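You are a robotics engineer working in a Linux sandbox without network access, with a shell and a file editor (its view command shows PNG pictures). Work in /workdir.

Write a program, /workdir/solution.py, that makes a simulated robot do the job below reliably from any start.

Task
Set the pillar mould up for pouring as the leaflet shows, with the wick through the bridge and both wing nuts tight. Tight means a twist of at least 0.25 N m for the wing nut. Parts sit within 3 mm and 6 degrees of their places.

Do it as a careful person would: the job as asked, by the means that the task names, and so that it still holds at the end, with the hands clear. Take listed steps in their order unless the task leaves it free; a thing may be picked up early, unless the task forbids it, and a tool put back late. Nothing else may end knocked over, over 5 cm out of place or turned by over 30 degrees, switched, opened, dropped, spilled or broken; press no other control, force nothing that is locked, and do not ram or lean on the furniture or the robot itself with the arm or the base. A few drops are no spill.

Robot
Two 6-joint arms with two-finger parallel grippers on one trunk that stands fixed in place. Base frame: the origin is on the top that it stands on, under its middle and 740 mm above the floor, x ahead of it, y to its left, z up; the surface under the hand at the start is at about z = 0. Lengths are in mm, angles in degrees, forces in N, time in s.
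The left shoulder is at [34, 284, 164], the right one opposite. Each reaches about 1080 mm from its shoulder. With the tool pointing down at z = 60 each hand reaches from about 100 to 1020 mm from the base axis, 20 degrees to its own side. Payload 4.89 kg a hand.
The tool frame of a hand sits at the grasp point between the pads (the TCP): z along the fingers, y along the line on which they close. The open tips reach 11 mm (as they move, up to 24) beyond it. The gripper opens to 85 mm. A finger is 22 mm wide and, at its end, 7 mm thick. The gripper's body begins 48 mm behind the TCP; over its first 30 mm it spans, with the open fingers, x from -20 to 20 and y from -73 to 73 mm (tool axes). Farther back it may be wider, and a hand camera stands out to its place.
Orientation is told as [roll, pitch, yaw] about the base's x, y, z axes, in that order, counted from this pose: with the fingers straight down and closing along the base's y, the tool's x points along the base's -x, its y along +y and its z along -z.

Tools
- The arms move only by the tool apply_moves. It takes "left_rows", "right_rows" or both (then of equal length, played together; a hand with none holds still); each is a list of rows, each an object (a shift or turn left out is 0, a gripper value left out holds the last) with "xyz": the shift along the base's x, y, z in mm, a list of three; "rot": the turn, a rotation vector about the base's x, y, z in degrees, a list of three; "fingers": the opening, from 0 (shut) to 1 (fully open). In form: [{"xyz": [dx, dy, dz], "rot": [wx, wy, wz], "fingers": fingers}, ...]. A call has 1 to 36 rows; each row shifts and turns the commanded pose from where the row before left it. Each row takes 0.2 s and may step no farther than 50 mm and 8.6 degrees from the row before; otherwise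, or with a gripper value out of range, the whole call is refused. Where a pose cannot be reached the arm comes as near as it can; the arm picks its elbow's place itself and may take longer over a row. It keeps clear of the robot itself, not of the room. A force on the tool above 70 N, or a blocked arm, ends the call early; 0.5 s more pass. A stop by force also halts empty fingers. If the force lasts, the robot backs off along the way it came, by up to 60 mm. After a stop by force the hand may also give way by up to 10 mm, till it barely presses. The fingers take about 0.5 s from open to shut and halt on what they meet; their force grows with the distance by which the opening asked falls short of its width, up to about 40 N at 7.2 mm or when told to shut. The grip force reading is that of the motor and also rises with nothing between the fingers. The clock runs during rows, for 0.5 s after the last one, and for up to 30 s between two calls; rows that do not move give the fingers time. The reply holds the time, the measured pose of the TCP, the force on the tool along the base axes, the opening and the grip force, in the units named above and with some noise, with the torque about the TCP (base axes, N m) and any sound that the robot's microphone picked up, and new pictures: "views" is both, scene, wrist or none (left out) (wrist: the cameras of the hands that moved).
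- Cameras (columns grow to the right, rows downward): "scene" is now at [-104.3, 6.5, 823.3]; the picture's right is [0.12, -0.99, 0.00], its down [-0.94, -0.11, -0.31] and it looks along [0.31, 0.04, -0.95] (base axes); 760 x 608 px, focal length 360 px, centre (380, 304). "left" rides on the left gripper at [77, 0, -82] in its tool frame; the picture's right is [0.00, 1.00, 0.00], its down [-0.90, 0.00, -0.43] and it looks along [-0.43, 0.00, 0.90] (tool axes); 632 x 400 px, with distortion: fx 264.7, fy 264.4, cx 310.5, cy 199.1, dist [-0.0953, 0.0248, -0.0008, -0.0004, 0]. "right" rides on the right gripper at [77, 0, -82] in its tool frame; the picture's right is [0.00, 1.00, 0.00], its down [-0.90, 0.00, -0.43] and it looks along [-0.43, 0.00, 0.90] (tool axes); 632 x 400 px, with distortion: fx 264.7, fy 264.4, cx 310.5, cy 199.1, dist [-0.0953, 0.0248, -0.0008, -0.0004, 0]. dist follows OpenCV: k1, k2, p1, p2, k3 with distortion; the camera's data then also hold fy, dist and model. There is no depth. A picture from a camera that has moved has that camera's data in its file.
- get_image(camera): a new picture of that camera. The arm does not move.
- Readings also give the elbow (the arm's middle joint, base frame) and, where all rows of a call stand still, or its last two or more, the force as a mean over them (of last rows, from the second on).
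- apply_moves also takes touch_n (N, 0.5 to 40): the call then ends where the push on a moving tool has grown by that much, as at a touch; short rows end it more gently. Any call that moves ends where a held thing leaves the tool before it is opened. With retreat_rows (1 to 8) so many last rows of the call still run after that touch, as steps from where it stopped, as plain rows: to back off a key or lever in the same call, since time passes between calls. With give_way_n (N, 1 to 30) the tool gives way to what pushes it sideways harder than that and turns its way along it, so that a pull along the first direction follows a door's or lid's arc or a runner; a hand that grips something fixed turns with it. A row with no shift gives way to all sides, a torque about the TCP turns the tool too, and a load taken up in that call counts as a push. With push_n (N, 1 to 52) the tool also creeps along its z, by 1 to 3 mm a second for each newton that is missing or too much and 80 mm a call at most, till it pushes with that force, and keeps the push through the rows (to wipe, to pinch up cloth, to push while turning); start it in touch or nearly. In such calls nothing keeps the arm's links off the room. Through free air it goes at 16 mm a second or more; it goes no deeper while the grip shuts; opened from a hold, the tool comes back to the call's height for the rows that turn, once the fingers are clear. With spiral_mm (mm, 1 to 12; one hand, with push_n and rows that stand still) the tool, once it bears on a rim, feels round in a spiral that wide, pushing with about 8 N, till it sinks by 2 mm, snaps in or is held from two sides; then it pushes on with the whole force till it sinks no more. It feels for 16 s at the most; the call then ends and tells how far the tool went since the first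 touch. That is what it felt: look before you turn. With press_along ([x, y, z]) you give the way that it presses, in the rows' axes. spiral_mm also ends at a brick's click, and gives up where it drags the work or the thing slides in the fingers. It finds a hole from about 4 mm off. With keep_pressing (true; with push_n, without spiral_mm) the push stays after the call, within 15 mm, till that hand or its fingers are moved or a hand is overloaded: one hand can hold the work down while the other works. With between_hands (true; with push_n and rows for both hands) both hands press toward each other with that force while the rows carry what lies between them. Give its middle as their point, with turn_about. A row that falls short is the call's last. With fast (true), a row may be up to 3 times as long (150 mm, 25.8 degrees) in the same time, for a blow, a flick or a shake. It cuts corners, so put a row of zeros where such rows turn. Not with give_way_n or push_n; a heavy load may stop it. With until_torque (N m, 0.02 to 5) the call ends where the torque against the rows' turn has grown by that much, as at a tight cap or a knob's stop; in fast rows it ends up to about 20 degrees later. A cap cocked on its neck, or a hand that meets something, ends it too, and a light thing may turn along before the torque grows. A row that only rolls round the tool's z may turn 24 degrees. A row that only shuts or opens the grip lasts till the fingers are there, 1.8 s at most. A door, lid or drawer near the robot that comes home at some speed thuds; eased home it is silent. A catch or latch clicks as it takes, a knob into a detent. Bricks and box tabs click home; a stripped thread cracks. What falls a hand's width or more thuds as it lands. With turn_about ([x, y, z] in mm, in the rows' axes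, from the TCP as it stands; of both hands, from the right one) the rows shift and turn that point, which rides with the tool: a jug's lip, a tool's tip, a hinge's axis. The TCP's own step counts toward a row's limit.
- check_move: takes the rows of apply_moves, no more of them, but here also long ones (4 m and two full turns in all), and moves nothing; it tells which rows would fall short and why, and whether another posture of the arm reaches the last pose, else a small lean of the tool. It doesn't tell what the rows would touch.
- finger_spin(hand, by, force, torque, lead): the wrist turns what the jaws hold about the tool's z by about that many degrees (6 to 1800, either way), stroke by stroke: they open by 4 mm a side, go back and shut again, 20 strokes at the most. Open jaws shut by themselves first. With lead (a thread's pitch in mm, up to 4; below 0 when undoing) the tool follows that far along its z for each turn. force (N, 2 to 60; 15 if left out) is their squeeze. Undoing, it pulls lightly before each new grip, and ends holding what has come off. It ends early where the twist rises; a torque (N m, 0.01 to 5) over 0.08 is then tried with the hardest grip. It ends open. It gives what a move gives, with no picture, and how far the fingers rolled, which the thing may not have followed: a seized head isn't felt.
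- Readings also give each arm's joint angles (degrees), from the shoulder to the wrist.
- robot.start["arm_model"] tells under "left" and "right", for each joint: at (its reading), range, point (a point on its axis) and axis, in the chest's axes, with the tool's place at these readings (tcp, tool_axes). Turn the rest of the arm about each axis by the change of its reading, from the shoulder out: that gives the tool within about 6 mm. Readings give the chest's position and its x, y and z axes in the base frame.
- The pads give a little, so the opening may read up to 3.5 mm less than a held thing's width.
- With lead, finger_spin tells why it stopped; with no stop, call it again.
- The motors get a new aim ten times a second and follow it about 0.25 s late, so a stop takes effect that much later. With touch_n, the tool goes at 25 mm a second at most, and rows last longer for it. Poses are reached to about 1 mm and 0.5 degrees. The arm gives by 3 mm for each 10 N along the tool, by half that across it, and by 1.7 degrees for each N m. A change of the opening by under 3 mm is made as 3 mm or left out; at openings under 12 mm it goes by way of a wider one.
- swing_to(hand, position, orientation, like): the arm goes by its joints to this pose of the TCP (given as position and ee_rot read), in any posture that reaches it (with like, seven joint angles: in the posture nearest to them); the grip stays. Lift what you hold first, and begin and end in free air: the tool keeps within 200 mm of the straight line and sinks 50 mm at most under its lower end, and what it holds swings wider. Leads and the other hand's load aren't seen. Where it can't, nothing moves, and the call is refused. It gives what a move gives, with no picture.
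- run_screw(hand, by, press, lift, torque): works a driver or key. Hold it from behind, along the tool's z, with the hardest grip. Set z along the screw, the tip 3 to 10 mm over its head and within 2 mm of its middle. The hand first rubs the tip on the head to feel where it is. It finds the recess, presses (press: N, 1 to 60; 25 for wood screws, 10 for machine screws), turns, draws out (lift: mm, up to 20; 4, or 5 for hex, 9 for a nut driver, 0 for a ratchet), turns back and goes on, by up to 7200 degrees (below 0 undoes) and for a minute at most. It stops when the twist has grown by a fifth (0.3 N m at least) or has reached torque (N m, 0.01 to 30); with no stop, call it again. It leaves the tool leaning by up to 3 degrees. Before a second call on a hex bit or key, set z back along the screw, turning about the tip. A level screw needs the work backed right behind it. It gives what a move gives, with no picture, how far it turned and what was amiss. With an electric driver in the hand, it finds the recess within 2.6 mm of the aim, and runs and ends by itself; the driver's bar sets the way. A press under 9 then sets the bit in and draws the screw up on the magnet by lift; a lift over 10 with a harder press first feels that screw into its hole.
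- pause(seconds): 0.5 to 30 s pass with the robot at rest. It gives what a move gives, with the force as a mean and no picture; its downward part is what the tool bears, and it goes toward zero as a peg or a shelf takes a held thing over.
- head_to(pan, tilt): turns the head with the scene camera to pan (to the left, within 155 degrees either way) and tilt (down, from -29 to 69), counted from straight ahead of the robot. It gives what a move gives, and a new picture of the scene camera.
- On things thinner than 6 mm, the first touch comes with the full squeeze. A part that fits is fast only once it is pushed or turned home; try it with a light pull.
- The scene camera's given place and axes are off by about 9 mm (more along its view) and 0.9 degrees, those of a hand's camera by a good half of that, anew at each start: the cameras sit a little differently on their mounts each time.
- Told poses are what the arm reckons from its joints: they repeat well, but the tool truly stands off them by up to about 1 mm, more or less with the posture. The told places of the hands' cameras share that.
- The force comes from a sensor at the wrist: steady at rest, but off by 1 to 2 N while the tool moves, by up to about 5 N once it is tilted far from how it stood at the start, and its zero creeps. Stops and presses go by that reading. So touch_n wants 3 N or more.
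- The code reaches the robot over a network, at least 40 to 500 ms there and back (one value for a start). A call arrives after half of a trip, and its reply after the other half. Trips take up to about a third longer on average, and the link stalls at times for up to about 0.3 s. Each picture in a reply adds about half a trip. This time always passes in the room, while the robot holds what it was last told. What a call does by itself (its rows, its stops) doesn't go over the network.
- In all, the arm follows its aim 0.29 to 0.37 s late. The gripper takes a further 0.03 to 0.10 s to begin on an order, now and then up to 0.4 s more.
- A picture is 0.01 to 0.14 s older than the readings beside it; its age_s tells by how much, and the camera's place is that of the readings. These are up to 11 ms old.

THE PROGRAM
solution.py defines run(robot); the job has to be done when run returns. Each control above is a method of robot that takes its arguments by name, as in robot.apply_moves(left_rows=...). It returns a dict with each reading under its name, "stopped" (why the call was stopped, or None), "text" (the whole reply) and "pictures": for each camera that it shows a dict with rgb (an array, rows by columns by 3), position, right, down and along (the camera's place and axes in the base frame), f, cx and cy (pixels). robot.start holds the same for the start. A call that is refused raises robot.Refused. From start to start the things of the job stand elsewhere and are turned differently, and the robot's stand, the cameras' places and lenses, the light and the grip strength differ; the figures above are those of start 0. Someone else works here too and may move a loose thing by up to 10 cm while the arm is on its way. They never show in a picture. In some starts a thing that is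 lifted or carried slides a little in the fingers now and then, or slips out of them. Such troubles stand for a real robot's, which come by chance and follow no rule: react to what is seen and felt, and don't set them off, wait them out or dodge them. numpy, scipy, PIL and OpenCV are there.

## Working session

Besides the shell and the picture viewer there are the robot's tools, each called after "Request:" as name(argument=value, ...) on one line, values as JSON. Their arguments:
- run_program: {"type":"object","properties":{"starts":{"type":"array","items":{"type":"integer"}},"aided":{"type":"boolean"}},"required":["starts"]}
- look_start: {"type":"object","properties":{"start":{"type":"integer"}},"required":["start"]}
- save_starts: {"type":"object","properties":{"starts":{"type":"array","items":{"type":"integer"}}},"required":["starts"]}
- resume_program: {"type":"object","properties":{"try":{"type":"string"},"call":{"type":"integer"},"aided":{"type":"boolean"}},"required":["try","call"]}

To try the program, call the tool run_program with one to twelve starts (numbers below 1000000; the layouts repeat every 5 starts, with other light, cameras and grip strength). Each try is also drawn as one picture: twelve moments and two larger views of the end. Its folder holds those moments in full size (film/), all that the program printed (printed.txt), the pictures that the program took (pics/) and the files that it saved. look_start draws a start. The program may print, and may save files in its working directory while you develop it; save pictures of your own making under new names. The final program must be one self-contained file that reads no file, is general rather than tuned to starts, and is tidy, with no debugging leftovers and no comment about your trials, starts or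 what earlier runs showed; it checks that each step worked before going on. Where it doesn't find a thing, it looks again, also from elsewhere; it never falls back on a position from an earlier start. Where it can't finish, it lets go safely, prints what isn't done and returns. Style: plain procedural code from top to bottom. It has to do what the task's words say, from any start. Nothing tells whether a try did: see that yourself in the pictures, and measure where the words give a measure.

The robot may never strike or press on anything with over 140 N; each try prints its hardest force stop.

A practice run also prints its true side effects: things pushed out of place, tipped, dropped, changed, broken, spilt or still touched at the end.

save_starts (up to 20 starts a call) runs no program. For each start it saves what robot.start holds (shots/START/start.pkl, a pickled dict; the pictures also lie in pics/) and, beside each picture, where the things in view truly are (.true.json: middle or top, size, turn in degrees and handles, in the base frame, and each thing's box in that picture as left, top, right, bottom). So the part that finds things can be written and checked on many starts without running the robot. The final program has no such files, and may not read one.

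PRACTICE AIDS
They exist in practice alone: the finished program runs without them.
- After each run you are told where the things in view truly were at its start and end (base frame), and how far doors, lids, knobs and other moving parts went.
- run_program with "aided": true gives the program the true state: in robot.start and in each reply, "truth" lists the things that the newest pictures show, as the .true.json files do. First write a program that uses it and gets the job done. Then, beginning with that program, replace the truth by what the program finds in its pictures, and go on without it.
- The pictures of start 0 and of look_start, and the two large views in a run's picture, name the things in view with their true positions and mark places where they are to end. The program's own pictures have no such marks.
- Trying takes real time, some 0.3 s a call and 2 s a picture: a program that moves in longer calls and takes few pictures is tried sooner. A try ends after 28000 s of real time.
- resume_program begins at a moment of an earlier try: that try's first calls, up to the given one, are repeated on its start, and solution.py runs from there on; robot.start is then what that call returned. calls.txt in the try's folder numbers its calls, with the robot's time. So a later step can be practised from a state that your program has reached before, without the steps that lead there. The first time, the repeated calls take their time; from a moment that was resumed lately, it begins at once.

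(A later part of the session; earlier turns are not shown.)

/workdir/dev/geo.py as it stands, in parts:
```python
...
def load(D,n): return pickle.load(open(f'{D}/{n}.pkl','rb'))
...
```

Request:
run_program(starts=[1,2,3,4], aided=true)

```text
start 1: the program ran to its end; ended at 764 s after 519 calls; force stops 0; side effects: none; picture: runs/019_start1/film.png
truly, at the start (base frame, mm): mould stand middle [201.0, 7.0, 71.0], turned -57.0 degrees; pink mould seal middle [175.0, 294.0, 23.0], turned -110.0 degrees; mould shell middle [267.0, 267.0, 57.0], turned -110.0 degrees; mould shell middle [237.0, 184.0, 57.0], turned -110.0 degrees; orange clamp band middle [105.0, -184.0, 20.0], turned -84.0 degrees; wick bridge middle [195.0, -221.0, 24.0], turned -84.0 degrees; wing nut middle [34.0, -198.0, 22.0], turned -84.0 degrees; pillar mould leaflet middle [483.0, 58.0, 133.0], turned -88.0 degrees
truly, at the end (base frame, mm): mould stand middle [201.0, 7.0, 71.0], turned -57.0 degrees; pink mould seal middle [201.0, 7.0, 25.0], turned -154.0 degrees; long wick middle [201.0, 7.0, 85.0], turned -118.0 degrees; mould shell middle [190.0, 0.0, 62.0], turned 123.0 degrees; mould shell middle [213.0, 15.0, 62.0], turned -57.0 degrees; orange clamp band middle [201.0, 7.0, 69.0], turned -50.0 degrees; blue pouring collar middle [201.0, 7.0, 110.0], turned -50.0 degrees; wick bridge middle [201.0, 7.0, 125.0], turned -57.0 degrees; wing nut middle [232.0, -40.0, 142.0], turned 23.0 degrees; wing nut middle [171.0, 54.0, 142.0], turned -171.0 degrees; pillar mould leaflet middle [483.0, 58.0, 133.0], turned -88.0 degrees; shell board middle [211.0, 241.0, 7.0], turned -110.0 degrees
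 0 w 18.0 z 173
   down 4 0.3 [-0.5  0.3  1. ] stopped in row 30 (left hand): the force on the tool changed
   down [-0.7   0.28 25.8 ] yaw 0.0 tilt 0 w 18.0 z 147
DONE bridge [202.0, 7.0, 125.0] -57.0 0 [121.0, 129.0] stand [201.0, 7.0, 71.0] -57.0
nut [  34. -198.   12.] -84.0 yaw -84.0 lean 0
   grip [-0.14  0.28 26.8 ] yaw -0.2 tilt 0 w 16.1 z 39
   up [-0.23  0.62 26.7 ] yaw 0.3 tilt 0 w 16.1 z 69
left SHORT [231.5 -40.  181.5] [233.3  -38.37 203.5 ] None
   hover [ 0.68 -0.32 26.7 ] yaw 0.0 tilt 1 w 16.1 z 204
left SHORT [231.5 -40.  174.5] [233.3  -38.07 182.  ] None
left SHORT [231.5 -40.  174.5] [233.3  -38.17 178.1 ] None
   over [ 0.76 -0.27 27.4 ] yaw 0.0 tilt 1 w 16.1 z 174
correct [-2.5  -0.97 -0.  ]
left SHORT [229.  -40.9 174.5] [233.4  -38.37 174.4 ] None
left SHORT [229.  -40.9 174.5] [232.4  -38.57 174.8 ] None
left SHORT [229.  -40.9 174.5] [232.4  -38.77 174.8 ] None
   down 4 3.6 [-1.1 -0.3 -0.9] stopped in row 11 (left hand): the force on the tool changed
   down 8 0.7 [-1.   0.   0.4] stopped in row 6 (left hand): the force on the tool changed 
   down [ 0.95 -0.04 27.2 ] yaw 0.0 tilt 0 w 16.1 z 163
seat k=7 [232.5  -39.87 153.1 ] [  0.2   0.  -43.4] F [ 0.1 -0.4  0.7] T [ 0.02  0.01 -0.11] w 16.1 35.6 stopped in row 12 (left hand): the torque grew by the amount asked; th 
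torques [0.08, 0.07, 0.05, 0.03, 0.06, 0.08, 0.21, 0.46, 0.13, 0.15, 0.1, 0.1, 0.1, 0.1, 0.11, 0.08, 0.1, 0.08, 0.12, 0.13, 0.09, 0.09, 0.1, 0.09, 0.09, 0.09, 0.09, 0.1, 0.08, 0.07] rest 0.06
DONE nut [232.0, -40.0, 142.0] 23.0 0 [131.0, 152.0] stand [202.0, 7.0, 71.0] -57.0
nut [  43. -278.   12.] -84.0 yaw -84.0 lean 0
   grip [ 0.12 -0.29 25.4 ] yaw -0.2 tilt 0 w 16.1 z 37
   up [ 0.7   0.63 25.4 ] yaw 0.2 tilt 1 w 16.1 z 69
   hover [ 1.13 -0.23 26.  ] yaw 0.2 tilt 1 w 16.1 z 181
   over [ 2.26 -0.33 25.6 ] yaw 0.2 tilt 1 w 16.1 z 175
correct [-1.5   0.97 -0.  ]
   down 4 -0.2 [-0.4  0.1  0.8] stopped in row 14 (left hand): the force on the tool changed
   down [ 1.62  0.13 26.3 ] yaw 0.2 tilt 0 w 16.1 z 162
seat k=7 [170.3   54.63 153.3 ] [  0.2   0.2 119.1] F [-0.5  0.1  0.4] T [ 0.05 -0.03 -0.05] w 16.1 36.0 stopped in row 2 (left hand): the torque grew by the amount asked; the 
torques [0.06, 0.08, 0.27, 0.14, 0.23, 0.23, 0.24, 0.14, 0.15, 0.17, 0.18, 0.2, 0.17, 0.17, 0.18, 0.17, 0.17, 0.19, 0.19, 0.17, 0.19, 0.19, 0.19, 0.18, 0.16, 0.19, 0.19, 0.17, 0.21, 0.16] rest 0.13
DONE nut [171.0, 54.0, 142.0] -171.0 0 [132.0, 153.0] stand [201.0, 7.0, 71.0] -57.0

start 2: the program ran to its end; ended at 744 s after 529 calls; force stops 0; side effects: none; picture: runs/019_start2/film.png
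truly, at the start (base frame, mm): mould stand middle [148.0, 25.0, 71.0], turned -90.0 degrees; pink mould seal middle [89.0, 267.0, 23.0], turned -81.0 degrees; long wick middle [102.0, 184.0, 66.0], turned -81.0 degrees; mould shell middle [183.0, 287.0, 57.0], turned -81.0 degrees; mould shell middle [196.0, 200.0, 57.0], turned -81.0 degrees; orange clamp band middle [99.0, -139.0, 20.0], turned -87.0 degrees; blue pouring collar middle [104.0, -231.0, 23.0], turned -87.0 degrees; wick bridge middle [188.0, -180.0, 24.0], turned -87.0 degrees; wing nut middle [28.0, -149.0, 22.0], turned -87.0 degrees; wing nut middle [32.0, -229.0, 22.0], turned -87.0 degrees; pillar mould leaflet middle [482.0, -74.0, 133.0], turned -82.0 degrees
truly, at the end (base frame, mm): mould stand middle [148.0, 25.0, 71.0], turned -89.0 degrees; pink mould seal middle [148.0, 25.0, 25.0], turned -158.0 degrees; long wick middle [149.0, 25.0, 85.0], turned -122.0 degrees; mould shell middle [135.0, 25.0, 62.0], turned 90.0 degrees; mould shell middle [162.0, 25.0, 62.0], turned -91.0 degrees; orange clamp band middle [149.0, 25.0, 69.0], turned -85.0 degrees; blue pouring collar middle [149.0, 25.0, 110.0], turned -80.0 degrees; wick bridge middle [148.0, 25.0, 125.0], turned -90.0 degrees; wing nut middle [149.0, -31.0, 142.0], turned 168.0 degrees; wing nut middle [148.0, 81.0, 142.0], turned -23.0 degrees; pillar mould leaflet middle [482.0, -74.0, 133.0], turned -82.0 degrees; shell board middle [146.0, 237.0, 7.0], turned -81.0 degrees
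 17 (left hand): the force on the tool changed
   down [ 0.05  0.85 26.  ] yaw 7.2 tilt 0 w 58.0 z 125
DONE collar [148.0, 25.0, 110.0] -83.0 0 [99.0, 121.0] stand [148.0, 25.0, 71.0] -90.0
bridge [ 188. -180.   20.] -87.0 yaw -87.0 lean 0
   grip [ 0.34  0.9  26.2 ] yaw -0.1 tilt 0 w 18.0 z 46
   up [ 0.44  1.28 27.11] yaw 0.4 tilt 1 w 18.0 z 75
   hover [ 0.34  0.74 26.6 ] yaw 0.2 tilt 0 w 18.0 z 182
   over [ 0.44  0.41 26.5 ] yaw -0.3 tilt 1 w 18.0 z 174
   down 4 1.0 [ 0.  -0.1  0.8] stopped in row 28 (left hand): the force on the tool changed
   down [ 0.28  0.51 26.5 ] yaw -0.4 tilt 1 w 18.0 z 148
DONE bridge [148.0, 25.0, 125.0] -90.0 0 [121.0, 129.0] stand [148.0, 25.0, 71.0] -90.0
nut [  28. -149.   12.] -87.0 yaw -87.0 lean 5
   grip [-2.37  1.13 26.29] yaw -0.1 tilt 1 w 15.9 z 38
   up [-2.69  0.94 26.77] yaw 0.3 tilt 1 w 15.9 z 69
   hover [-3.38 -0.65 26.2 ] yaw 9.0 tilt 1 w 15.7 z 182
   over [-3.51 -1.24 25.69] yaw 10.0 tilt 0 w 15.7 z 174
correct [-1. -1. -0.]
   down 4 0.1 [ 1.3 -0.2 -0.2] stopped in row 14 (left hand): the force on the tool changed
   down [-3.1  -0.84 26.33] yaw 11.1 tilt 0 w 15.7 z 163
seat k=7 [146.7  -32.04 153.2 ] [ 0.1  0.2 77.9] F [ 0.1 -0.7  0.2] T [-0.04  0.02 -0.04] w 14.8 33.1 stopped in row 3 (left hand): the torque grew by the amount asked; the 
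torques [0.06, 0.03, 0.04, 0.07, 0.09, 0.12, 0.14, 0.16, 0.15, 0.15, 0.17, 0.16, 0.18, 0.17, 0.2, 0.19, 0.17, 0.22, 0.28, 0.26, 0.28, 0.27, 0.28, 0.27, 0.29, 0.28, 0.26, 0.25, 0.26, 0.26] rest 0.23
DONE nut [149.0, -31.0, 142.0] 168.0 0 [132.0, 153.0] stand [149.0, 25.0, 71.0] -89.0
nut [  32. -229.   12.] -87.0 yaw -87.0 lean 0
   grip [-0.76  0.96 26.2 ] yaw -0.1 tilt 1 w 15.9 z 38
   up [-1.08  1.45 26.7 ] yaw -0.1 tilt 1 w 15.9 z 69
   hover [-0.83 -1.17 26.01] yaw 0.1 tilt 1 w 15.9 z 182
   over [-1.08 -1.08 26.11] yaw -0.3 tilt 1 w 15.9 z 174
correct [-0.98 -1.01 -0.  ]
   down 4 0.4 [-0.1  0.2  0.7] stopped in row 13 (left hand): the force on the tool changed
   down [-1.39 -0.96 25.9 ] yaw 0.2 tilt 0 w 15.9 z 163
seat k=8 [146.6   80.26 153.  ] [ 0.  -0.1 89.6] F [-0.2  0.4  1. ] T [-0.07 -0.03 -0.06] w 15.9 33.0 stopped in row 2 (left hand): the torque grew by the amount asked; the 
torques [0.17, 0.1, 0.1, 0.2, 0.08, 0.08, 0.06, 0.05, 0.03, 0.04, 0.05, 0.05, 0.04, 0.04, 0.05, 0.09, 0.04, 0.03, 0.02, 0.05, 0.04, 0.04, 0.06, 0.05, 0.06, 0.01, 0.05, 0.06, 0.05, 0.02] rest 0.0
DONE nut [148.0, 81.0, 142.0] -23.0 0 [131.0, 152.0] stand [148.0, 25.0, 71.0] -89.0

start 3: the program ran to its end; ended at 921 s after 511 calls; force stops 0; side effects: none; picture: runs/019_start3/film.png
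truly, at the start (base frame, mm): mould stand middle [152.0, 19.0, 71.0], turned -88.0 degrees; pink mould seal middle [162.0, 298.0, 23.0], turned -100.0 degrees; long wick middle [147.0, 216.0, 66.0], turned -100.0 degrees; mould shell middle [258.0, 287.0, 57.0], turned -100.0 degrees; mould shell middle [242.0, 200.0, 57.0], turned -100.0 degrees; orange clamp band middle [169.0, -139.0, 20.0], turned -100.0 degrees; blue pouring collar middle [154.0, -230.0, 23.0], turned -100.0 degrees; wing nut middle [97.0, -133.0, 22.0], turned -100.0 degrees; wing nut middle [84.0, -212.0, 22.0], turned -100.0 degrees; pillar mould leaflet middle [476.0, 30.0, 133.0], turned -101.0 degrees; shell board middle [207.0, 252.0, 7.0], turned -100.0 degrees; room door lever middle [563.0, 711.0, 281.0], turned to -0.0 degrees (shut 0.0, open 40.0)
truly, at the end (base frame, mm): mould stand middle [153.0, 20.0, 71.0], turned -89.0 degrees; pink mould seal middle [153.0, 19.0, 25.0], turned -176.0 degrees; long wick middle [153.0, 19.0, 85.0], turned -140.0 degrees; mould shell middle [139.0, 19.0, 62.0], turned 92.0 degrees; mould shell middle [167.0, 20.0, 62.0], turned -88.0 degrees; orange clamp band middle [153.0, 19.0, 69.0], turned -98.0 degrees; blue pouring collar middle [152.0, 19.0, 110.0], turned -97.0 degrees; wick bridge middle [154.0, 20.0, 125.0], turned -89.0 degrees; wing nut middle [154.0, -36.0, 142.0], turned 161.0 degrees; wing nut middle [152.0, 76.0, 142.0], turned 40.0 degrees; pillar mould leaflet middle [476.0, 30.0, 133.0], turned -101.0 degrees; shell board middle [207.0, 252.0, 7.0], turned -100.0 degrees
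truly, parts that move: room door lever turns from 0 (shut) to 40 (open) degrees: -0 at the start, -0 to -0 on the way, -0 at the end
.8 tilt 0 w 57.6 z 125
DONE collar [152.0, 19.0, 110.0] -97.0 0 [99.0, 121.0] stand [152.0, 19.0, 71.0] -88.0
bridge [ 247. -199.   20.] -100.0 yaw -100.0 lean 0
   grip [-0.09 -0.84 25.11] yaw 0.0 tilt 0 w 18.0 z 45
   up [-0.48 -0.78 24.8 ] yaw 0.0 tilt 1 w 18.0 z 75
   hover [ 0.22 -0.19 25.2 ] yaw 0.0 tilt 1 w 18.0 z 180
   over [ 0.25 -1.19 25.3 ] yaw 0.0 tilt 1 w 18.0 z 173
   down 4 17.4 [ 1.  -0.7 -0.3] stopped in row 12 (left hand): the force on the tool changed
   down 8 -0.5 [0.4 0.4 1.5] stopped in row 21 (left hand): the force on the tool changed
   down [-0.29 -0.48 25.  ] yaw 0.3 tilt 1 w 18.0 z 146
DONE bridge [152.0, 19.0, 125.0] -88.0 0 [121.0, 129.0] stand [152.0, 19.0, 71.0] -88.0
nut [  97. -133.   12.] -100.0 yaw -100.0 lean 0
   grip [ 0.01 -0.83 26.7 ] yaw 1.3 tilt 0 w 16.0 z 39
   up [ 0.42 -0.43 26.6 ] yaw 0.8 tilt 0 w 16.0 z 69
   hover [-0.7   1.27 26.2 ] yaw 1.0 tilt 0 w 16.0 z 181
   over [-1.35  0.06 26.69] yaw 1.0 tilt 1 w 16.0 z 175
correct [ 0.95 -0.97 -0.  ]
   down 4 0.8 [-0.5 -0.2  0.9] stopped in row 13 (left hand): the force on the tool changed
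   down [-0.63  0.87 27.3 ] yaw 1.0 tilt 0 w 16.0 z 163
seat k=7 [155.  -37.2 153.4] [-0.1 -0.3 87. ] F [-0.8 -0.4  0.3] T [ 0.01 -0.11 -0.05] w 16.0 26.8 stopped in row 2 (left hand): the torque grew by the amount asked; the 
torques [0.04, 0.05, 0.05, 0.02, 0.07, 0.1, 0.12, 0.11, 0.1, 0.08, 0.11, 0.1, 0.09, 0.1, 0.08, 0.11, 0.11, 0.12, 0.1, 0.11, 0.11, 0.11, 0.09, 0.09, 0.11, 0.1, 0.1, 0.08, 0.08, 0.08] rest 0.04
DONE nut [154.0, -37.0, 142.0] 162.0 0 [132.0, 153.0] stand [153.0, 19.0, 71.0] -88.0
nut [  84. -212.   12.] -100.0 yaw -100.0 lean 0
   grip [ 0.16 -1.29 25.9 ] yaw 1.1 tilt 1 w 16.0 z 38
   up [ 0.63 -1.09 25.8 ] yaw 0.7 tilt 1 w 16.0 z 69
   hover [-0.21  0.5  26.3 ] yaw 0.8 tilt 1 w 16.0 z 182
   over [-0.84  0.63 25.91] yaw 0.8 tilt 1 w 16.0 z 174
correct [ 1.05 -1.03 -0.  ]
   down 4 -0.4 [-0.4 -0.4  0.5] stopped in row 14 (left hand): the force on the tool changed
   down [-0.67  0.73 26.1 ] yaw 1.3 tilt 0 w 16.0 z 162
seat k=7 [152.4  76.4 153.5] [  0.    0.1 -48.7] F [ 0.7  1.6 -0.2] T [-0.08  0.   -0.06] w 14.8 26.8 stopped in row 10 (left hand): the torque grew by the amount asked; th 
torques [0.1, 0.13, 0.13, 0.15, 0.18, 0.07, 0.1, 0.09, 0.09, 0.08, 0.1, 0.1, 0.15, 0.13, 0.1, 0.14, 0.23, 0.16, 0.2, 0.15, 0.09, 0.09, 0.09, 0.09, 0.1, 0.09, 0.07, 0.1, 0.18, 0.1] rest 0.09
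DONE nut [152.0, 76.0, 142.0] 40.0 0 [131.0, 152.0] stand [153.0, 20.0, 71.0] -89.0

start 4: the program ran to its end; ended at 786 s after 521 calls; force stops 0; side effects: none; picture: runs/019_start4/film.png
truly, at the start (base frame, mm): mould stand middle [143.0, 19.0, 71.0], turned -90.0 degrees; pink mould seal middle [151.0, 292.0, 23.0], turned -103.0 degrees; long wick middle [132.0, 210.0, 66.0], turned -103.0 degrees; mould shell middle [246.0, 277.0, 57.0], turned -103.0 degrees; mould shell middle [226.0, 191.0, 57.0], turned -103.0 degrees; orange clamp band middle [91.0, -157.0, 20.0], turned -74.0 degrees; blue pouring collar middle [116.0, -246.0, 23.0], turned -74.0 degrees; wick bridge middle [186.0, -178.0, 24.0], turned -74.0 degrees; wing nut middle [23.0, -183.0, 22.0], turned -74.0 degrees; wing nut middle [46.0, -260.0, 22.0], turned -74.0 degrees; pillar mould leaflet middle [462.0, 125.0, 133.0], turned -81.0 degrees
truly, at the end (base frame, mm): mould stand middle [144.0, 19.0, 71.0], turned -92.0 degrees; pink mould seal middle [144.0, 20.0, 25.0], turned -180.0 degrees; long wick middle [144.0, 20.0, 85.0], turned -145.0 degrees; mould shell middle [131.0, 19.0, 62.0], turned 90.0 degrees; mould shell middle [158.0, 20.0, 62.0], turned -90.0 degrees; orange clamp band middle [145.0, 19.0, 69.0], turned -74.0 degrees; blue pouring collar middle [144.0, 20.0, 110.0], turned -74.0 degrees; wick bridge middle [144.0, 19.0, 125.0], turned -92.0 degrees; wing nut middle [143.0, -37.0, 142.0], turned -6.0 degrees; wing nut middle [146.0, 75.0, 142.0], turned -9.0 degrees; pillar mould leaflet middle [462.0, 125.0, 133.0], turned -81.0 degrees; shell board middle [193.0, 244.0, 7.0], turned -103.0 degrees
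aw -0.3 tilt 0 w 18.0 z 75
   hover [ 0.29  0.66 25.4 ] yaw 0.1 tilt 0 w 18.0 z 180
   over [ 0.79  0.55 25.5 ] yaw 0.1 tilt 0 w 18.0 z 174
   down 4 0.1 [0.8 0.5 0.4] stopped in row 30 (left hand): the force on the tool changed
   down [ 0.63  0.05 25.6 ] yaw 0.1 tilt 0 w 18.0 z 147
DONE bridge [143.0, 19.0, 125.0] -90.0 0 [121.0, 129.0] stand [143.0, 19.0, 71.0] -90.0
nut [  23. -183.   12.] -74.0 yaw -74.0 lean 0
   grip [-0.11  0.62 26.1 ] yaw 0.0 tilt 0 w 15.9 z 38
   up [-0.02  0.77 26.2 ] yaw 0.0 tilt 0 w 15.9 z 68
   hover [-0.67 -0.36 25.7 ] yaw -0.0 tilt 0 w 15.9 z 182
   over [-0.77 -0.86 25.6 ] yaw -0.0 tilt 0 w 15.9 z 175
correct [-1. -1. -0.]
   down 4 2.7 [ 0.7  0.2 -0.6] stopped in row 12 (left hand): the force on the tool changed
   down 8 -0.4 [1.3 0.4 0.7] stopped in row 7 (left hand): the force on the tool changed 
   down [-1.15 -0.15 26.11] yaw -0.0 tilt 0 w 15.9 z 162
seat k=7 [141.9  -38.53 153.1 ] [  0.    0.  -68.8] F [-1.   4.8 10.7] T [ 0.09  0.05 -0.16] w 15.9 40.2 stopped in row 12 (left hand): the torque grew by the amount asked; th 
torques [0.12, 0.1, 0.12, 0.09, 0.09, 0.1, 0.08, 0.1, 0.3, 0.3, 0.23, 0.23, 0.18, 0.17, 0.12, 0.11, 0.13, 0.13, 0.13, 0.13, 0.13, 0.11, 0.1, 0.1, 0.13, 0.1, 0.09, 0.12, 0.1, 0.11] rest 0.09
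DONE nut [142.0, -38.0, 142.0] -5.0 0 [131.0, 152.0] stand [143.0, 18.0, 71.0] -91.0
left SHORT [ 146.1 -134.3  280. ] [142.1  -81.33 280.4 ] None
nut [  46. -260.   12.] -74.0 yaw -74.0 lean 0
   grip [-0.24  0.81 27.3 ] yaw -0.1 tilt 1 w 15.9 z 39
   up [ 0.76  1.06 27.51] yaw -0.1 tilt 0 w 15.9 z 68
   hover [-0.74 -0.54 27.1 ] yaw 0.0 tilt 1 w 15.9 z 181
   over [-0.65 -0.79 27.4 ] yaw 0.0 tilt 1 w 15.9 z 174
correct [-0.02 -1.01 -0.  ]
   down 4 5.2 [-0.4  0.8 -0.3] stopped in row 10 (left hand): the force on the tool changed
   down 8 3.3 [ 0.5  1.5 -0.5] stopped in row 6 (left hand): the force on the tool changed 
   down 12 0.5 [-0.2  0.7 -1. ] stopped in row 5 (left hand): the force on the tool changed 
   down [-0.64 -0.09 26.3 ] yaw 1.0 tilt 0 w 15.9 z 163
seat k=8 [145.2   73.27 153.3 ] [-0.1  0.  83.8] F [0.4 0.8 0.9] T [-0.03  0.    0.02] w 15.9 40.6 stopped in row 2 (left hand): the torque grew by the amount asked; the 
torques [0.06, 0.09, 0.1, 0.14, 0.24, 0.27, 0.18, 0.18, 0.14, 0.11, 0.11, 0.13, 0.12, 0.11, 0.1, 0.11, 0.12, 0.1, 0.11, 0.12, 0.13, 0.09, 0.07, 0.07, 0.07, 0.08, 0.09, 0.08, 0.11, 0.12] rest 0.08
DONE nut [146.0, 75.0, 142.0] -9.0 0 [131.0, 152.0] stand [144.0, 19.0, 71.0] -92.0
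```

```bash
cd /workdir; grep -n "MOVED\|LOST\|SHORT\|STOP\|NOT\|NO REACH" runs/019_start*/printed.txt | cut -c1-250; for s in 1 2 3 4; do echo == $s; grep -v "^torques\|^seat\|SHORT" runs/019_start$s/printed.txt | awk '/^(seal|wick|shell|band|collar|bridge|nut) /{printf "\n%s: ",$1} /^   (grip|up|hover|over|down) \[/{sub(/ w .*/,""); gsub(/ +/," "); printf "%s |",$0} /^   down [0-9]/{printf " d%s:%s",$2,$3}' | cut -c1-330; done; du -sh runs/019_start1
```

```text
runs/019_start1/printed.txt:61:left SHORT [231.5 -40.  181.5] [233.3  -38.37 203.5 ] None
runs/019_start1/printed.txt:63:left SHORT [231.5 -40.  174.5] [233.3  -38.07 182.  ] None
runs/019_start1/printed.txt:64:left SHORT [231.5 -40.  174.5] [233.3  -38.17 178.1 ] None
runs/019_start1/printed.txt:67:left SHORT [229.  -40.9 174.5] [233.4  -38.37 174.4 ] None
runs/019_start1/printed.txt:68:left SHORT [229.  -40.9 174.5] [232.4  -38.57 174.8 ] None
runs/019_start1/printed.txt:69:left SHORT [229.  -40.9 174.5] [232.4  -38.77 174.8 ] None
runs/019_start4/printed.txt:70:left SHORT [ 146.1 -134.3  280. ] [142.1  -81.33 280.4 ] None
== 1

seal:  grip [-0.3 0.9 37.4] yaw 124.8 tilt 0 | up [-0.39 0.19 37.3 ] yaw 125.3 tilt 0 | hover [-0.05 1.36 37.1 ] yaw 124.7 tilt 0 | over [ 0.14 0.56 37.5 ] yaw 124.9 tilt 0 | d4:1.5 down [-0.73 0.8 37.5 ] yaw 124.9 tilt 0 |
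wick:  grip [ 0.21 -0.22 117.7 ] yaw 160.2 tilt 0 | up [ -0.21 0.61 117.7 ] yaw 159.7 tilt 0 | hover [ -0.76 0.98 117.99] yaw 159.9 tilt 0 | over [ -0.7 0.12 118.2 ] yaw 159.9 tilt 1 | d4:0.7 down [ -0.65 0.42 117.7 ] yaw 160.9 tilt 1 |
shell:  grip [ -0.43 23.4 105.18] yaw -89.8 tilt 0 | up [ -0.79 22.69 105.68] yaw -89.3 tilt 1 | hover [ -0.66 21.7 105.8 ] yaw -89.2 tilt 1 | over [ -0.54 22.44 105.76] yaw -89.2 tilt 1 | d4:-0.8 down [ -0.31 22.59 105.12] yaw -89.8 tilt 1 |
shell:  grip [ -1.05 22.4 105.7 ] yaw -90.1 tilt 1 | up [ -0.55 23.05 105.88] yaw -90.7 tilt 0 | hover [ 0.26 22.71 106.08] yaw -90.7 tilt 1 | over [ 1.07 22.51 105.68] yaw -90.8 tilt 0 | d4:-0.3 down [ 0.52 22.23 105.74] yaw -90.3 tilt 0 |
band:  grip [ 0.02 0.01 30.2 ] yaw 6.3 tilt 0 | up [-0.33 0.75 30.2 ] yaw 7.3 tilt 0 | hover [-0.37 -0.48 30.6 ] yaw 6.8 tilt 0 | over [-0.39 0.5 30.1 ] yaw 6.4 tilt 1 | d4:1.4 down [-0.12 -0.29 30.4 ] yaw 6.4 tilt 1 |
collar:  grip [-0.73 0.71 26.5 ] yaw 7.1 tilt 0 | up [-0.93 0.74 27. ] yaw 7.1 tilt 0 | hover [-0.67 -0.1 26.8 ] yaw 7.0 tilt 0 | over [-1.11 0.14 27.2 ] yaw 7.0 tilt 1 | d4:0.9 down [-0.28 -0.04 26.9 ] yaw 7.0 tilt 0 |
bridge:  grip [-0.9 0.63 25.6 ] yaw 0.3 tilt 0 | up [-1.02 0.82 26. ] yaw -0.2 tilt 1 | hover [-0.59 -0.34 26.4 ] yaw 0.0 tilt 0 | over [-0.6 0.25 25.5 ] yaw 0.0 tilt 0 | d4:0.3 down [-0.7 0.28 25.8 ] yaw 0.0 tilt 0 |
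nut:  grip [-0.14 0.28 26.8 ] yaw -0.2 tilt 0 | up [-0.23 0.62 26.7 ] yaw 0.3 tilt 0 | hover [ 0.68 -0.32 26.7 ] yaw 0.0 tilt 1 | over [ 0.76 -0.27 27.4 ] yaw 0.0 tilt 1 | d4:3.6 d8:0.7 down [ 0.95 -0.04 27.2 ] yaw 0.0 tilt 0 |
nut:  grip [ 0.12 -0.29 25.4 ] yaw -0.2 tilt 0 | up [ 0.7 0.63 25.4 ] yaw 0.2 tilt 1 | hover [ 1.13 -0.23 26. ] yaw 0.2 tilt 1 | over [ 2.26 -0.33 25.6 ] yaw 0.2 tilt 1 | d4:-0.2 down [ 1.62 0.13 26.3 ] yaw 0.2 tilt 0 |
== 2

seal:  grip [ 0.25 1.46 36.9 ] yaw 154.2 tilt 0 | up [ 0.59 1.17 37.41] yaw 153.7 tilt 1 | hover [ 2.31 1.75 37. ] yaw 154.0 tilt 0 | over [ 1.83 1.22 36.89] yaw 154.0 tilt 0 | d4:0.6 down [ 2.4 1.18 36.59] yaw 154.0 tilt 0 |
wick:  grip [ -0.21 0.79 117.8 ] yaw -170.0 tilt 0 | up [ -0.5 1.21 117.6 ] yaw -170.0 tilt 0 | hover [ 1.47 1.06 118.1 ] yaw -170.0 tilt 0 | over [ 1.2 1.75 116.99] yaw -170.0 tilt 0 | d4:2.0 down [ 1.38 1.05 118. ] yaw -169.0 tilt 0 |
shell:  grip [ -0.52 23.15 105.1 ] yaw -91.9 tilt 0 | up [ -0.17 23.5 105.1 ] yaw -91.9 tilt 0 | hover [ -0.36 23.02 105.06] yaw -92.2 tilt 0 | over [ 0.26 22.4 104.72] yaw -91.3 tilt 0 | d4:-0.9 down [ -0.52 22.86 105.14] yaw -91.7 tilt 1 |
shell:  grip [ -0.64 23.66 105.96] yaw -90.0 tilt 0 | up [ -0.32 23.5 105.36] yaw -90.0 tilt 0 | hover [ 0.33 20.37 105.54] yaw -90.0 tilt 0 | over [ 0.36 19.71 105.74] yaw -90.5 tilt 0 | d4:-0.6 down [ 0.68 21.03 105.36] yaw -90.0 tilt 0 |
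band:  grip [-0.16 0.7 30. ] yaw 3.2 tilt 0 | up [ 0.26 1.05 30.7 ] yaw 3.2 tilt 1 | hover [-0.05 1.01 30.6 ] yaw 3.2 tilt 1 | over [ 0.06 0.95 31.2 ] yaw 3.2 tilt 1 | d4:1.5 down [ 0.26 0.65 30.5 ] yaw 3.2 tilt 0 |
collar:  grip [-0.7 0.67 25.6 ] yaw 3.2 tilt 0 | up [-0.22 0.99 26.1 ] yaw 3.7 tilt 1 | hover [ 0.34 0.3 25.9 ] yaw 6.7 tilt 0 | over [-0.16 0.4 25.8 ] yaw 7.2 tilt 0 | d4:-0.1 down [ 0.05 0.85 26. ] yaw 7.2 tilt 0 |
bridge:  grip [ 0.34 0.9 26.2 ] yaw -0.1 tilt 0 | up [ 0.44 1.28 27.11] yaw 0.4 tilt 1 | hover [ 0.34 0.74 26.6 ] yaw 0.2 tilt 0 | over [ 0.44 0.41 26.5 ] yaw -0.3 tilt 1 | d4:1.0 down [ 0.28 0.51 26.5 ] yaw -0.4 tilt 1 |
nut:  grip [-2.37 1.13 26.29] yaw -0.1 tilt 1 | up [-2.69 0.94 26.77] yaw 0.3 tilt 1 | hover [-3.38 -0.65 26.2 ] yaw 9.0 tilt 1 | over [-3.51 -1.24 25.69] yaw 10.0 tilt 0 | d4:0.1 down [-3.1 -0.84 26.33] yaw 11.1 tilt 0 |
nut:  grip [-0.76 0.96 26.2 ] yaw -0.1 tilt 1 | up [-1.08 1.45 26.7 ] yaw -0.1 tilt 1 | hover [-0.83 -1.17 26.01] yaw 0.1 tilt 1 | over [-1.08 -1.08 26.11] yaw -0.3 tilt 1 | d4:0.4 down [-1.39 -0.96 25.9 ] yaw 0.2 tilt 0 |
== 3

seal:  grip [-0.78 0.65 36.97] yaw 134.3 tilt 0 | up [-0.31 1.15 36.97] yaw 134.8 tilt 0 | hover [ 0.15 0.49 37.17] yaw 135.0 tilt 0 | over [ 0.33 0.22 37.67] yaw 135.0 tilt 0 | d4:1.4 down [-0.15 -0.1 37.37] yaw 135.0 tilt 0 |
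wick:  grip [ -0.9 -0.05 116.57] yaw 170.1 tilt 0 | up [ -0.4 0.67 116.86] yaw 170.1 tilt 1 | hover [ -0.3 0.21 116.77] yaw 169.6 tilt 0 | over [ -0.32 -0. 116.07] yaw 170.1 tilt 0 | d4:-0.7 down [ -0.69 0.76 116.26] yaw 170.1 tilt 0 |
shell:  grip [ 0.76 22.28 105.84] yaw -90.0 tilt 0 | up [ -0.55 22.2 105.86] yaw -90.0 tilt 1 | hover [ 0.46 21.91 105.46] yaw -89.8 tilt 0 | over [ 0.08 21.74 105.74] yaw -89.8 tilt 0 | d4:-0.2 down [ 0.36 21.74 105.73] yaw -90.3 tilt 1 |
shell:  grip [ 0.92 23.42 105.96] yaw -89.6 tilt 1 | up [ 0.64 23.25 105.73] yaw -90.1 tilt 1 | hover [ 0.21 22.82 106.31] yaw -89.9 tilt 1 | over [ -0.17 21.98 105.97] yaw -89.9 tilt 1 | d4:-0.0 down [ 0.35 21.5 105.97] yaw -90.4 tilt 0 |
band:  grip [ 0.05 -0.4 29.6 ] yaw -9.0 tilt 0 | up [-0.6 -0.45 29.9 ] yaw -9.0 tilt 0 | hover [-0.48 -0.72 29.7 ] yaw -9.2 tilt 0 | over [-0.62 -0.87 29.8 ] yaw -9.2 tilt 0 | d4:1.9 down [-0.03 -0.35 28.9 ] yaw -9.7 tilt 1 |
collar:  grip [ 0.25 -1.07 26.71] yaw -9.9 tilt 0 | up [ 0.2 -1.19 27.1 ] yaw -9.9 tilt 1 | hover [ 0.58 -0.99 26.6 ] yaw -9.8 tilt 0 | over [ 0.07 -0.31 26.8 ] yaw -9.8 tilt 0 | d4:0.3 down [ 0.57 -0.4 26.3 ] yaw -9.8 tilt 0 |
bridge:  grip [-0.09 -0.84 25.11] yaw 0.0 tilt 0 | up [-0.48 -0.78 24.8 ] yaw 0.0 tilt 1 | hover [ 0.22 -0.19 25.2 ] yaw 0.0 tilt 1 | over [ 0.25 -1.19 25.3 ] yaw 0.0 tilt 1 | d4:17.4 d8:-0.5 down [-0.29 -0.48 25. ] yaw 0.3 tilt 1 |
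nut:  grip [ 0.01 -0.83 26.7 ] yaw 1.3 tilt 0 | up [ 0.42 -0.43 26.6 ] yaw 0.8 tilt 0 | hover [-0.7 1.27 26.2 ] yaw 1.0 tilt 0 | over [-1.35 0.06 26.69] yaw 1.0 tilt 1 | d4:0.8 down [-0.63 0.87 27.3 ] yaw 1.0 tilt 0 |
nut:  grip [ 0.16 -1.29 25.9 ] yaw 1.1 tilt 1 | up [ 0.63 -1.09 25.8 ] yaw 0.7 tilt 1 | hover [-0.21 0.5 26.3 ] yaw 0.8 tilt 1 | over [-0.84 0.63 25.91] yaw 0.8 tilt 1 | d4:-0.4 down [-0.67 0.73 26.1 ] yaw 1.3 tilt 0 |
== 4

seal:  grip [-1.02 0.86 36.49] yaw 132.0 tilt 0 | up [-0.91 0.84 36.9 ] yaw 132.0 tilt 0 | hover [ 0.34 -0.57 36. ] yaw 132.6 tilt 0 | over [-0.02 -0.06 36.5 ] yaw 132.6 tilt 1 | d4:0.4 down [ 0.22 -0.48 36.4 ] yaw 132.6 tilt 0 |
wick:  grip [ -0.3 0.29 116.4 ] yaw 167.7 tilt 0 | up [ -1. 0.41 115.9 ] yaw 167.2 tilt 0 | hover [ -0.5 -0.04 116.5 ] yaw 167.0 tilt 0 | over [ -0.21 -0.3 115.8 ] yaw 167.0 tilt 0 | d4:-1.1 down [ -0.41 -0.53 116. ] yaw 167.0 tilt 0 |
shell:  grip [ -0.08 22.32 105.92] yaw -89.9 tilt 0 | up [ 0.98 22.89 106.32] yaw -89.9 tilt 0 | hover [ 0.2 22.28 105.98] yaw -90.0 tilt 1 | over [ 0.37 22.55 105.7 ] yaw -90.0 tilt 1 | d4:-0.4 down [ 0.53 21.88 105.68] yaw -90.0 tilt 0 |
shell:  grip [ -0.09 22.8 106.7 ] yaw -86.8 tilt 0 | up [ 0.28 22.25 106.96] yaw -86.8 tilt 1 | hover [ -0.59 21.82 106.36] yaw -86.7 tilt 1 | over [ -1.32 21.99 107.02] yaw -87.7 tilt 1 | d4:0.2 down [ -1.66 21.31 106.34] yaw -87.7 tilt 1 |
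band:  grip [ 0.38 0.19 30.3 ] yaw 15.9 tilt 0 | up [ 0.39 0.86 30.8 ] yaw 15.9 tilt 1 | hover [ 0.38 -0.1 30.5 ] yaw 15.8 tilt 0 | over [ 0.43 -0.06 30. ] yaw 16.3 tilt 0 | d4:1.3 down [ 0.33 0.74 30.3 ] yaw 16.3 tilt 0 |
collar:  grip [ 0.05 0.86 26.61] yaw 15.8 tilt 0 | up [ 0.89 0.39 27.2 ] yaw 16.2 tilt 1 | hover [ 0.54 0.21 26. ] yaw 15.7 tilt 0 | over [ 0.08 0.25 26.4 ] yaw 15.8 tilt 1 | d4:0.4 down [ 0.18 0.25 26.4 ] yaw 15.8 tilt 0 |
bridge:  grip [ 0.62 0.49 25.6 ] yaw 0.2 tilt 0 | up [-0.1 1.03 25.8 ] yaw -0.3 tilt 0 | hover [ 0.29 0.66 25.4 ] yaw 0.1 tilt 0 | over [ 0.79 0.55 25.5 ] yaw 0.1 tilt 0 | d4:0.1 down [ 0.63 0.05 25.6 ] yaw 0.1 tilt 0 |
nut:  grip [-0.11 0.62 26.1 ] yaw 0.0 tilt 0 | up [-0.02 0.77 26.2 ] yaw 0.0 tilt 0 | hover [-0.67 -0.36 25.7 ] yaw -0.0 tilt 0 | over [-0.77 -0.86 25.6 ] yaw -0.0 tilt 0 | d4:2.7 d8:-0.4 down [-1.15 -0.15 26.11] yaw -0.0 tilt 0 |
nut:  grip [-0.24 0.81 27.3 ] yaw -0.1 tilt 1 | up [ 0.76 1.06 27.51] yaw -0.1 tilt 0 | hover [-0.74 -0.54 27.1 ] yaw 0.0 tilt 1 | over [-0.65 -0.79 27.4 ] yaw 0.0 tilt 1 | d4:5.2 d8:3.3 d12:0.5 down [-0.64 -0.09 26.3 ] yaw 1.0 tilt 0 |
128M	runs/019_start1
```

```bash
cd /workdir; df -h . | tail -1; ls runs/019_start2/*.pkl | xargs -n1 basename | tr '\n' ' '; cat > dev/crop.py <<'EOF'
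import sys,glob,cv2,numpy as np,pickle
tags=sys.argv[1].split(','); dirs=sys.argv[2:]
rows=[]
for d in dirs:
    row=[]
    for t in tags:
        k=0
        if ':' in t: t,k=t.split(':'); k=int(k)
        f=sorted(glob.glob(f'{d}/*_{t}.pkl'))[k]
        im=cv2.rotate(np.ascontiguousarray(pickle.load(open(f,'rb'))['pic']['rgb'][:,:,::-1]),cv2.ROTATE_180)
        row.append(cv2.resize(im[90:290,240:400],None,fx=2.4,fy=2.4,interpolation=cv2.INTER_CUBIC))
    rows.append(np.hstack(row))
cv2.imwrite('tmp/m.png',np.vstack(rows))
EOF
python dev/crop.py seal_near,seal_over,wick_near,wick_over,wick_done runs/019_start{1,2,3,4}
```

```text
/dev/vda        252G  2.3G   79G   3% /
000_survey.pkl 001_cal.pkl 002_cal.pkl 003_cal.pkl 004_cal.pkl 005_cal.pkl 006_cal.pkl 007_survey.pkl 008_survey.pkl 009_seal_far.pkl 010_seal_near.pkl 011_seal_at.pkl 012_seal_grip.pkl 013_seal_up.pkl 014_seal_hover.pkl 015_seal_mid.pkl 016_seal_over.pkl 017_seal_down.pkl 018_seal_done.pkl 019_survey.pkl 020_wick_far.pkl 021_wick_near.pkl 022_wick_at.pkl 023_wick_grip.pkl 024_wick_up.pkl 025_wick_hover.pkl 026_wick_mid.pkl 027_wick_over.pkl 028_wick_down.pkl 029_wick_done.pkl 030_survey.pkl 031_shell_far.pkl 032_shell_near.pkl 033_shell_at.pkl 034_shell_grip.pkl 035_shell_up.pkl 036_shell_hover.pkl 037_shell_mid.pkl 038_shell_over.pkl 039_shell_down.pkl 040_shell_done.pkl 041_survey.pkl 042_shell_far.pkl 043_shell_near.pkl 044_shell_at.pkl 045_shell_grip.pkl 046_shell_up.pkl 047_shell_hover.pkl 048_shell_mid.pkl 049_shell_over.pkl 050_shell_down.pkl 051_shell_done.pkl 052_check.pkl 053_check.pkl 054_survey.pkl 055_cal.pkl 056_cal.pkl 057_cal.pkl 058_cal.pkl 059_cal.pkl 060_cal.pkl 061_survey.pkl 062_survey.pkl 063_band_far.pkl 064_band_near.pkl 065_band_at.pkl 066_band_grip.pkl 067_band_up.pkl 068_band_hover.pkl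 069_band_over.pkl 070_band_down.pkl 071_band_done.pkl 072_survey.pkl 073_collar_far.pkl 074_collar_near.pkl 075_collar_at.pkl 076_collar_grip.pkl 077_collar_up.pkl 078_collar_hover.pkl 079_collar_over.pkl 080_collar_down.pkl 081_collar_done.pkl 082_survey.pkl 083_bridge_far.pkl 084_bridge_near.pkl 085_bridge_at.pkl 086_bridge_grip.pkl 087_bridge_up.pkl 088_bridge_hover.pkl 089_bridge_over.pkl 090_bridge_down.pkl 091_bridge_done.pkl 092_survey.pkl 093_nut_far.pkl 094_nut_near.pkl 095_nut_at.pkl 096_nut_grip.pkl 097_nut_up.pkl 098_nut_hover.pkl 099_nut_over.pkl 100_nut_down.pkl 101_nut_turn.pkl 102_nut_turn.pkl 103_nut_done.pkl 104_survey.pkl 105_nut_far.pkl 106_nut_near.pkl 107_nut_at.pkl 108_nut_grip.pkl 109_nut_up.pkl 110_nut_hover.pkl 111_nut_over.pkl 112_nut_down.pkl 113_nut_turn.pkl 114_nut_turn.pkl 115_nut_done.pkl 116_check.pkl 117_check.pkl 
```

View /workdir/tmp/m.png

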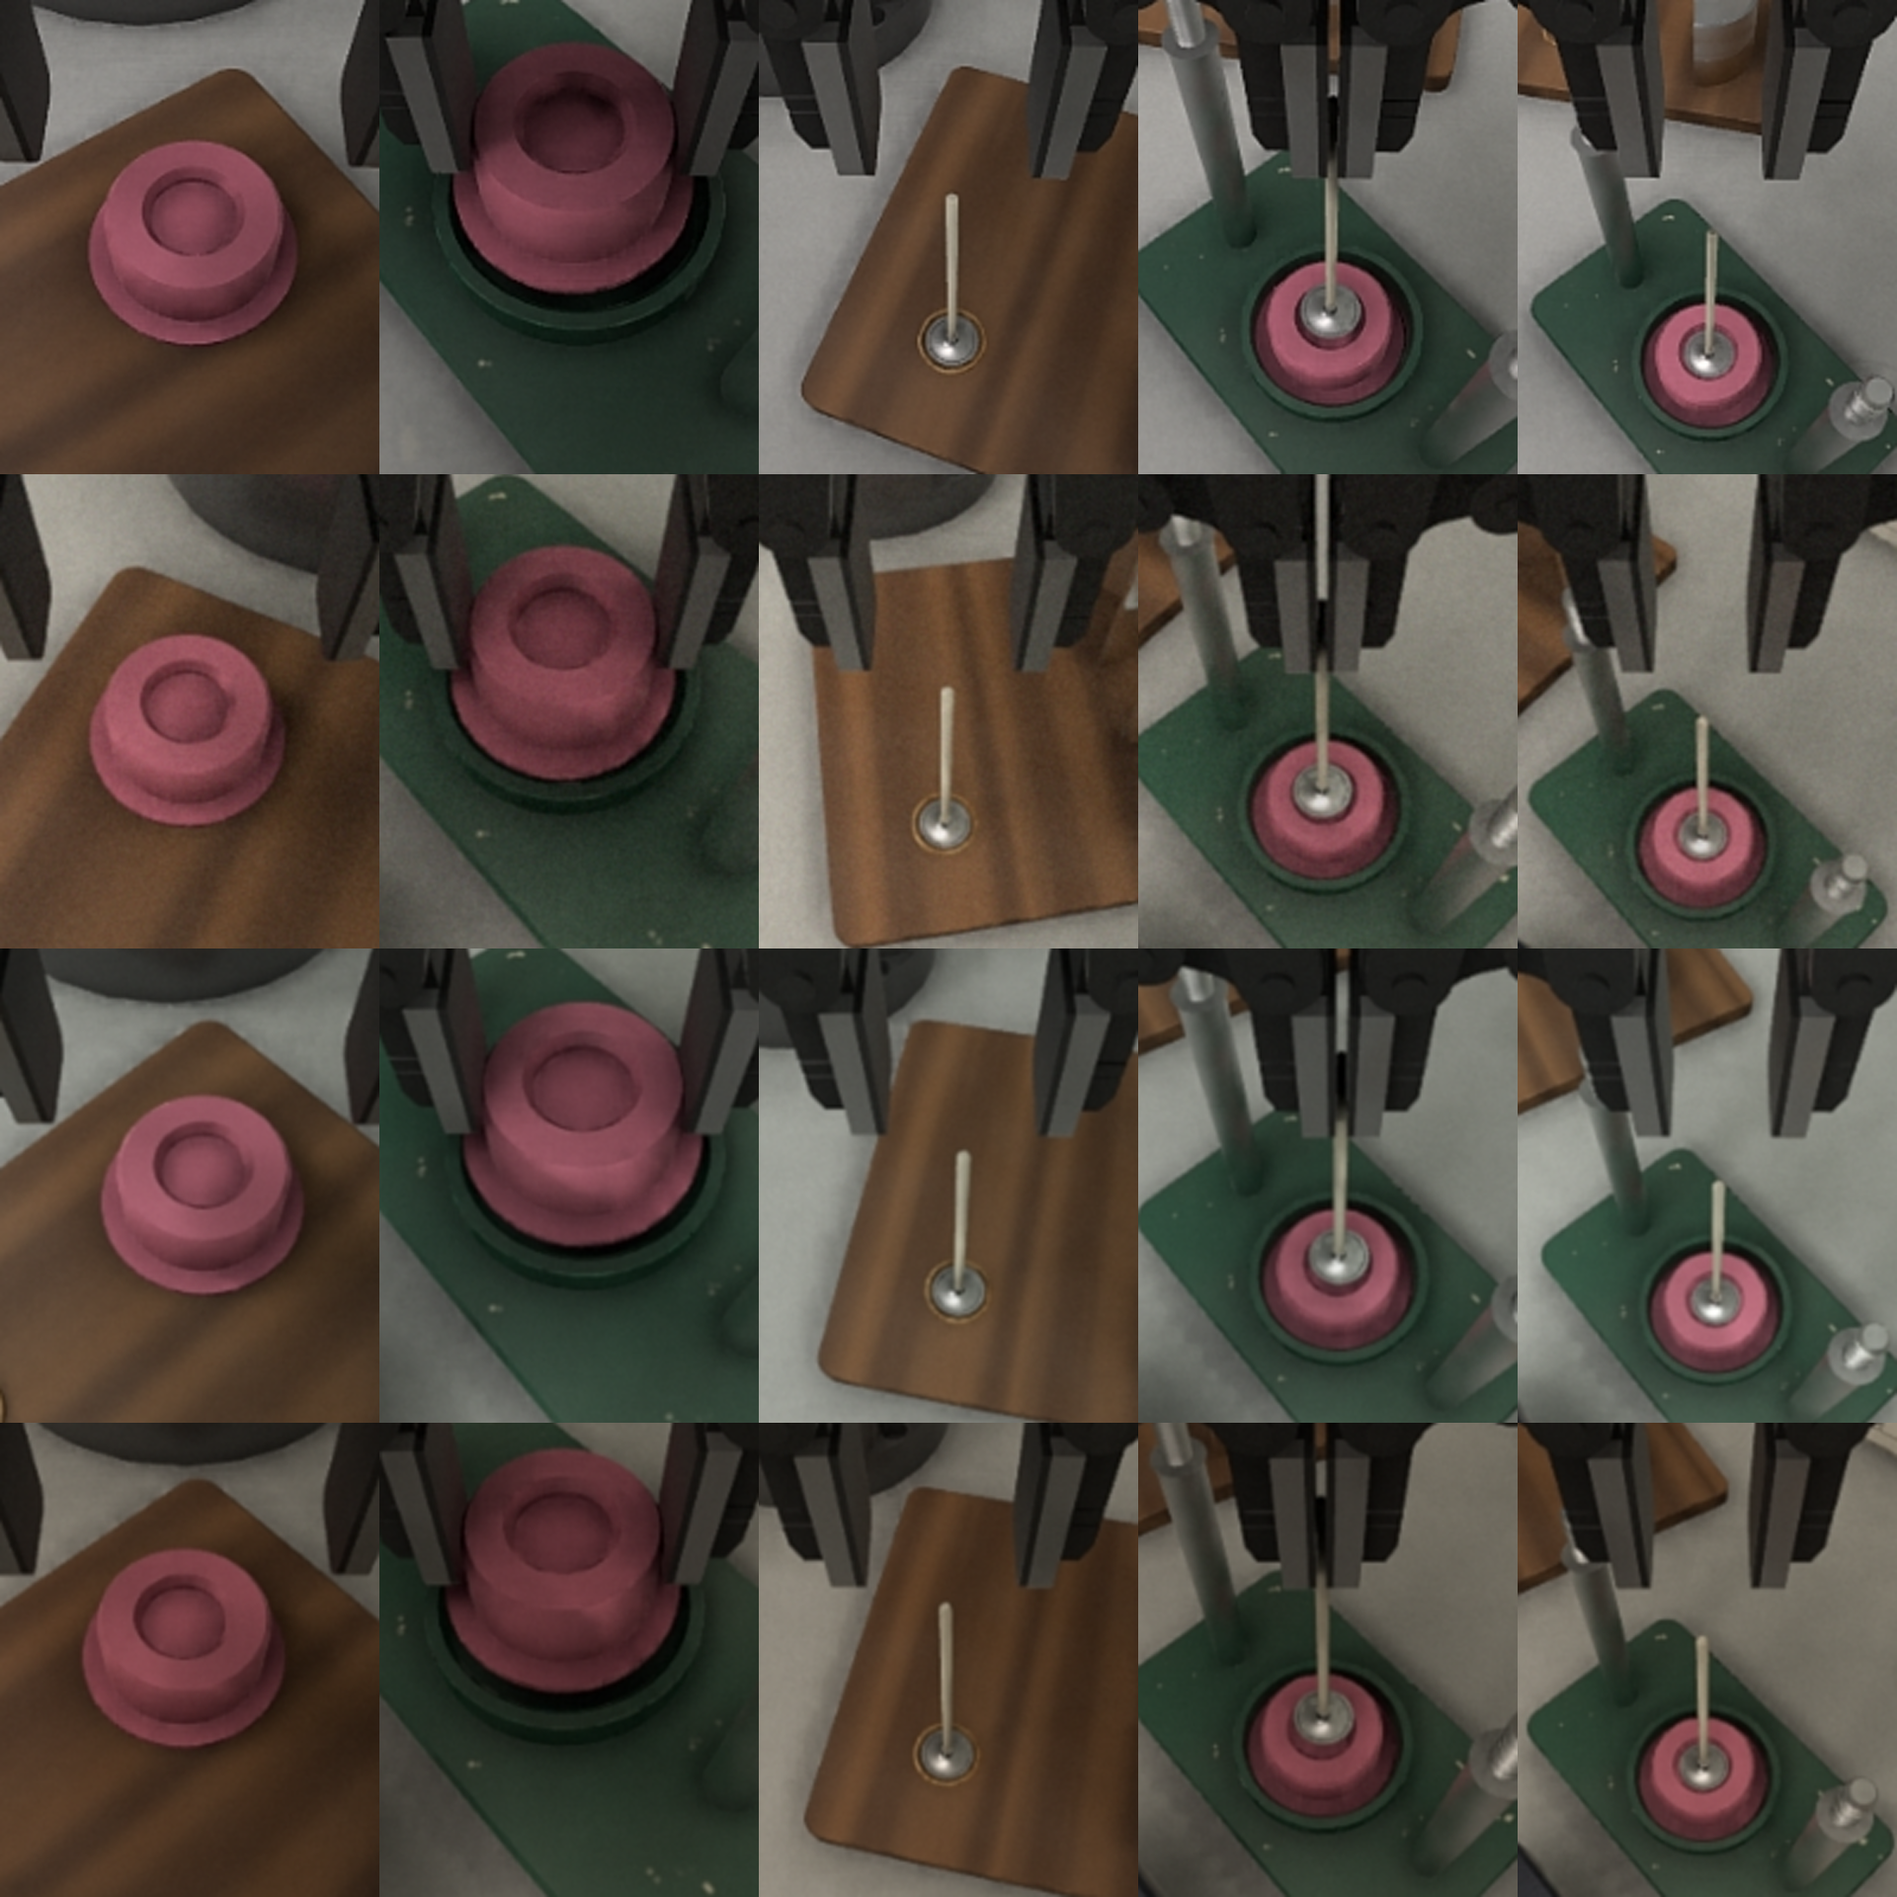

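```bash
cd /workdir; python dev/crop.py shell_far,shell_near,shell_grip,shell_hover:1,shell_over:1 runs/019_start{1,2,3}; cp tmp/m.png tmp/m1.png;  python dev/crop.py band_near,band_over,collar_over,nut_near,nut_over runs/019_start{1,2,4}
```

```text
(no output)
```

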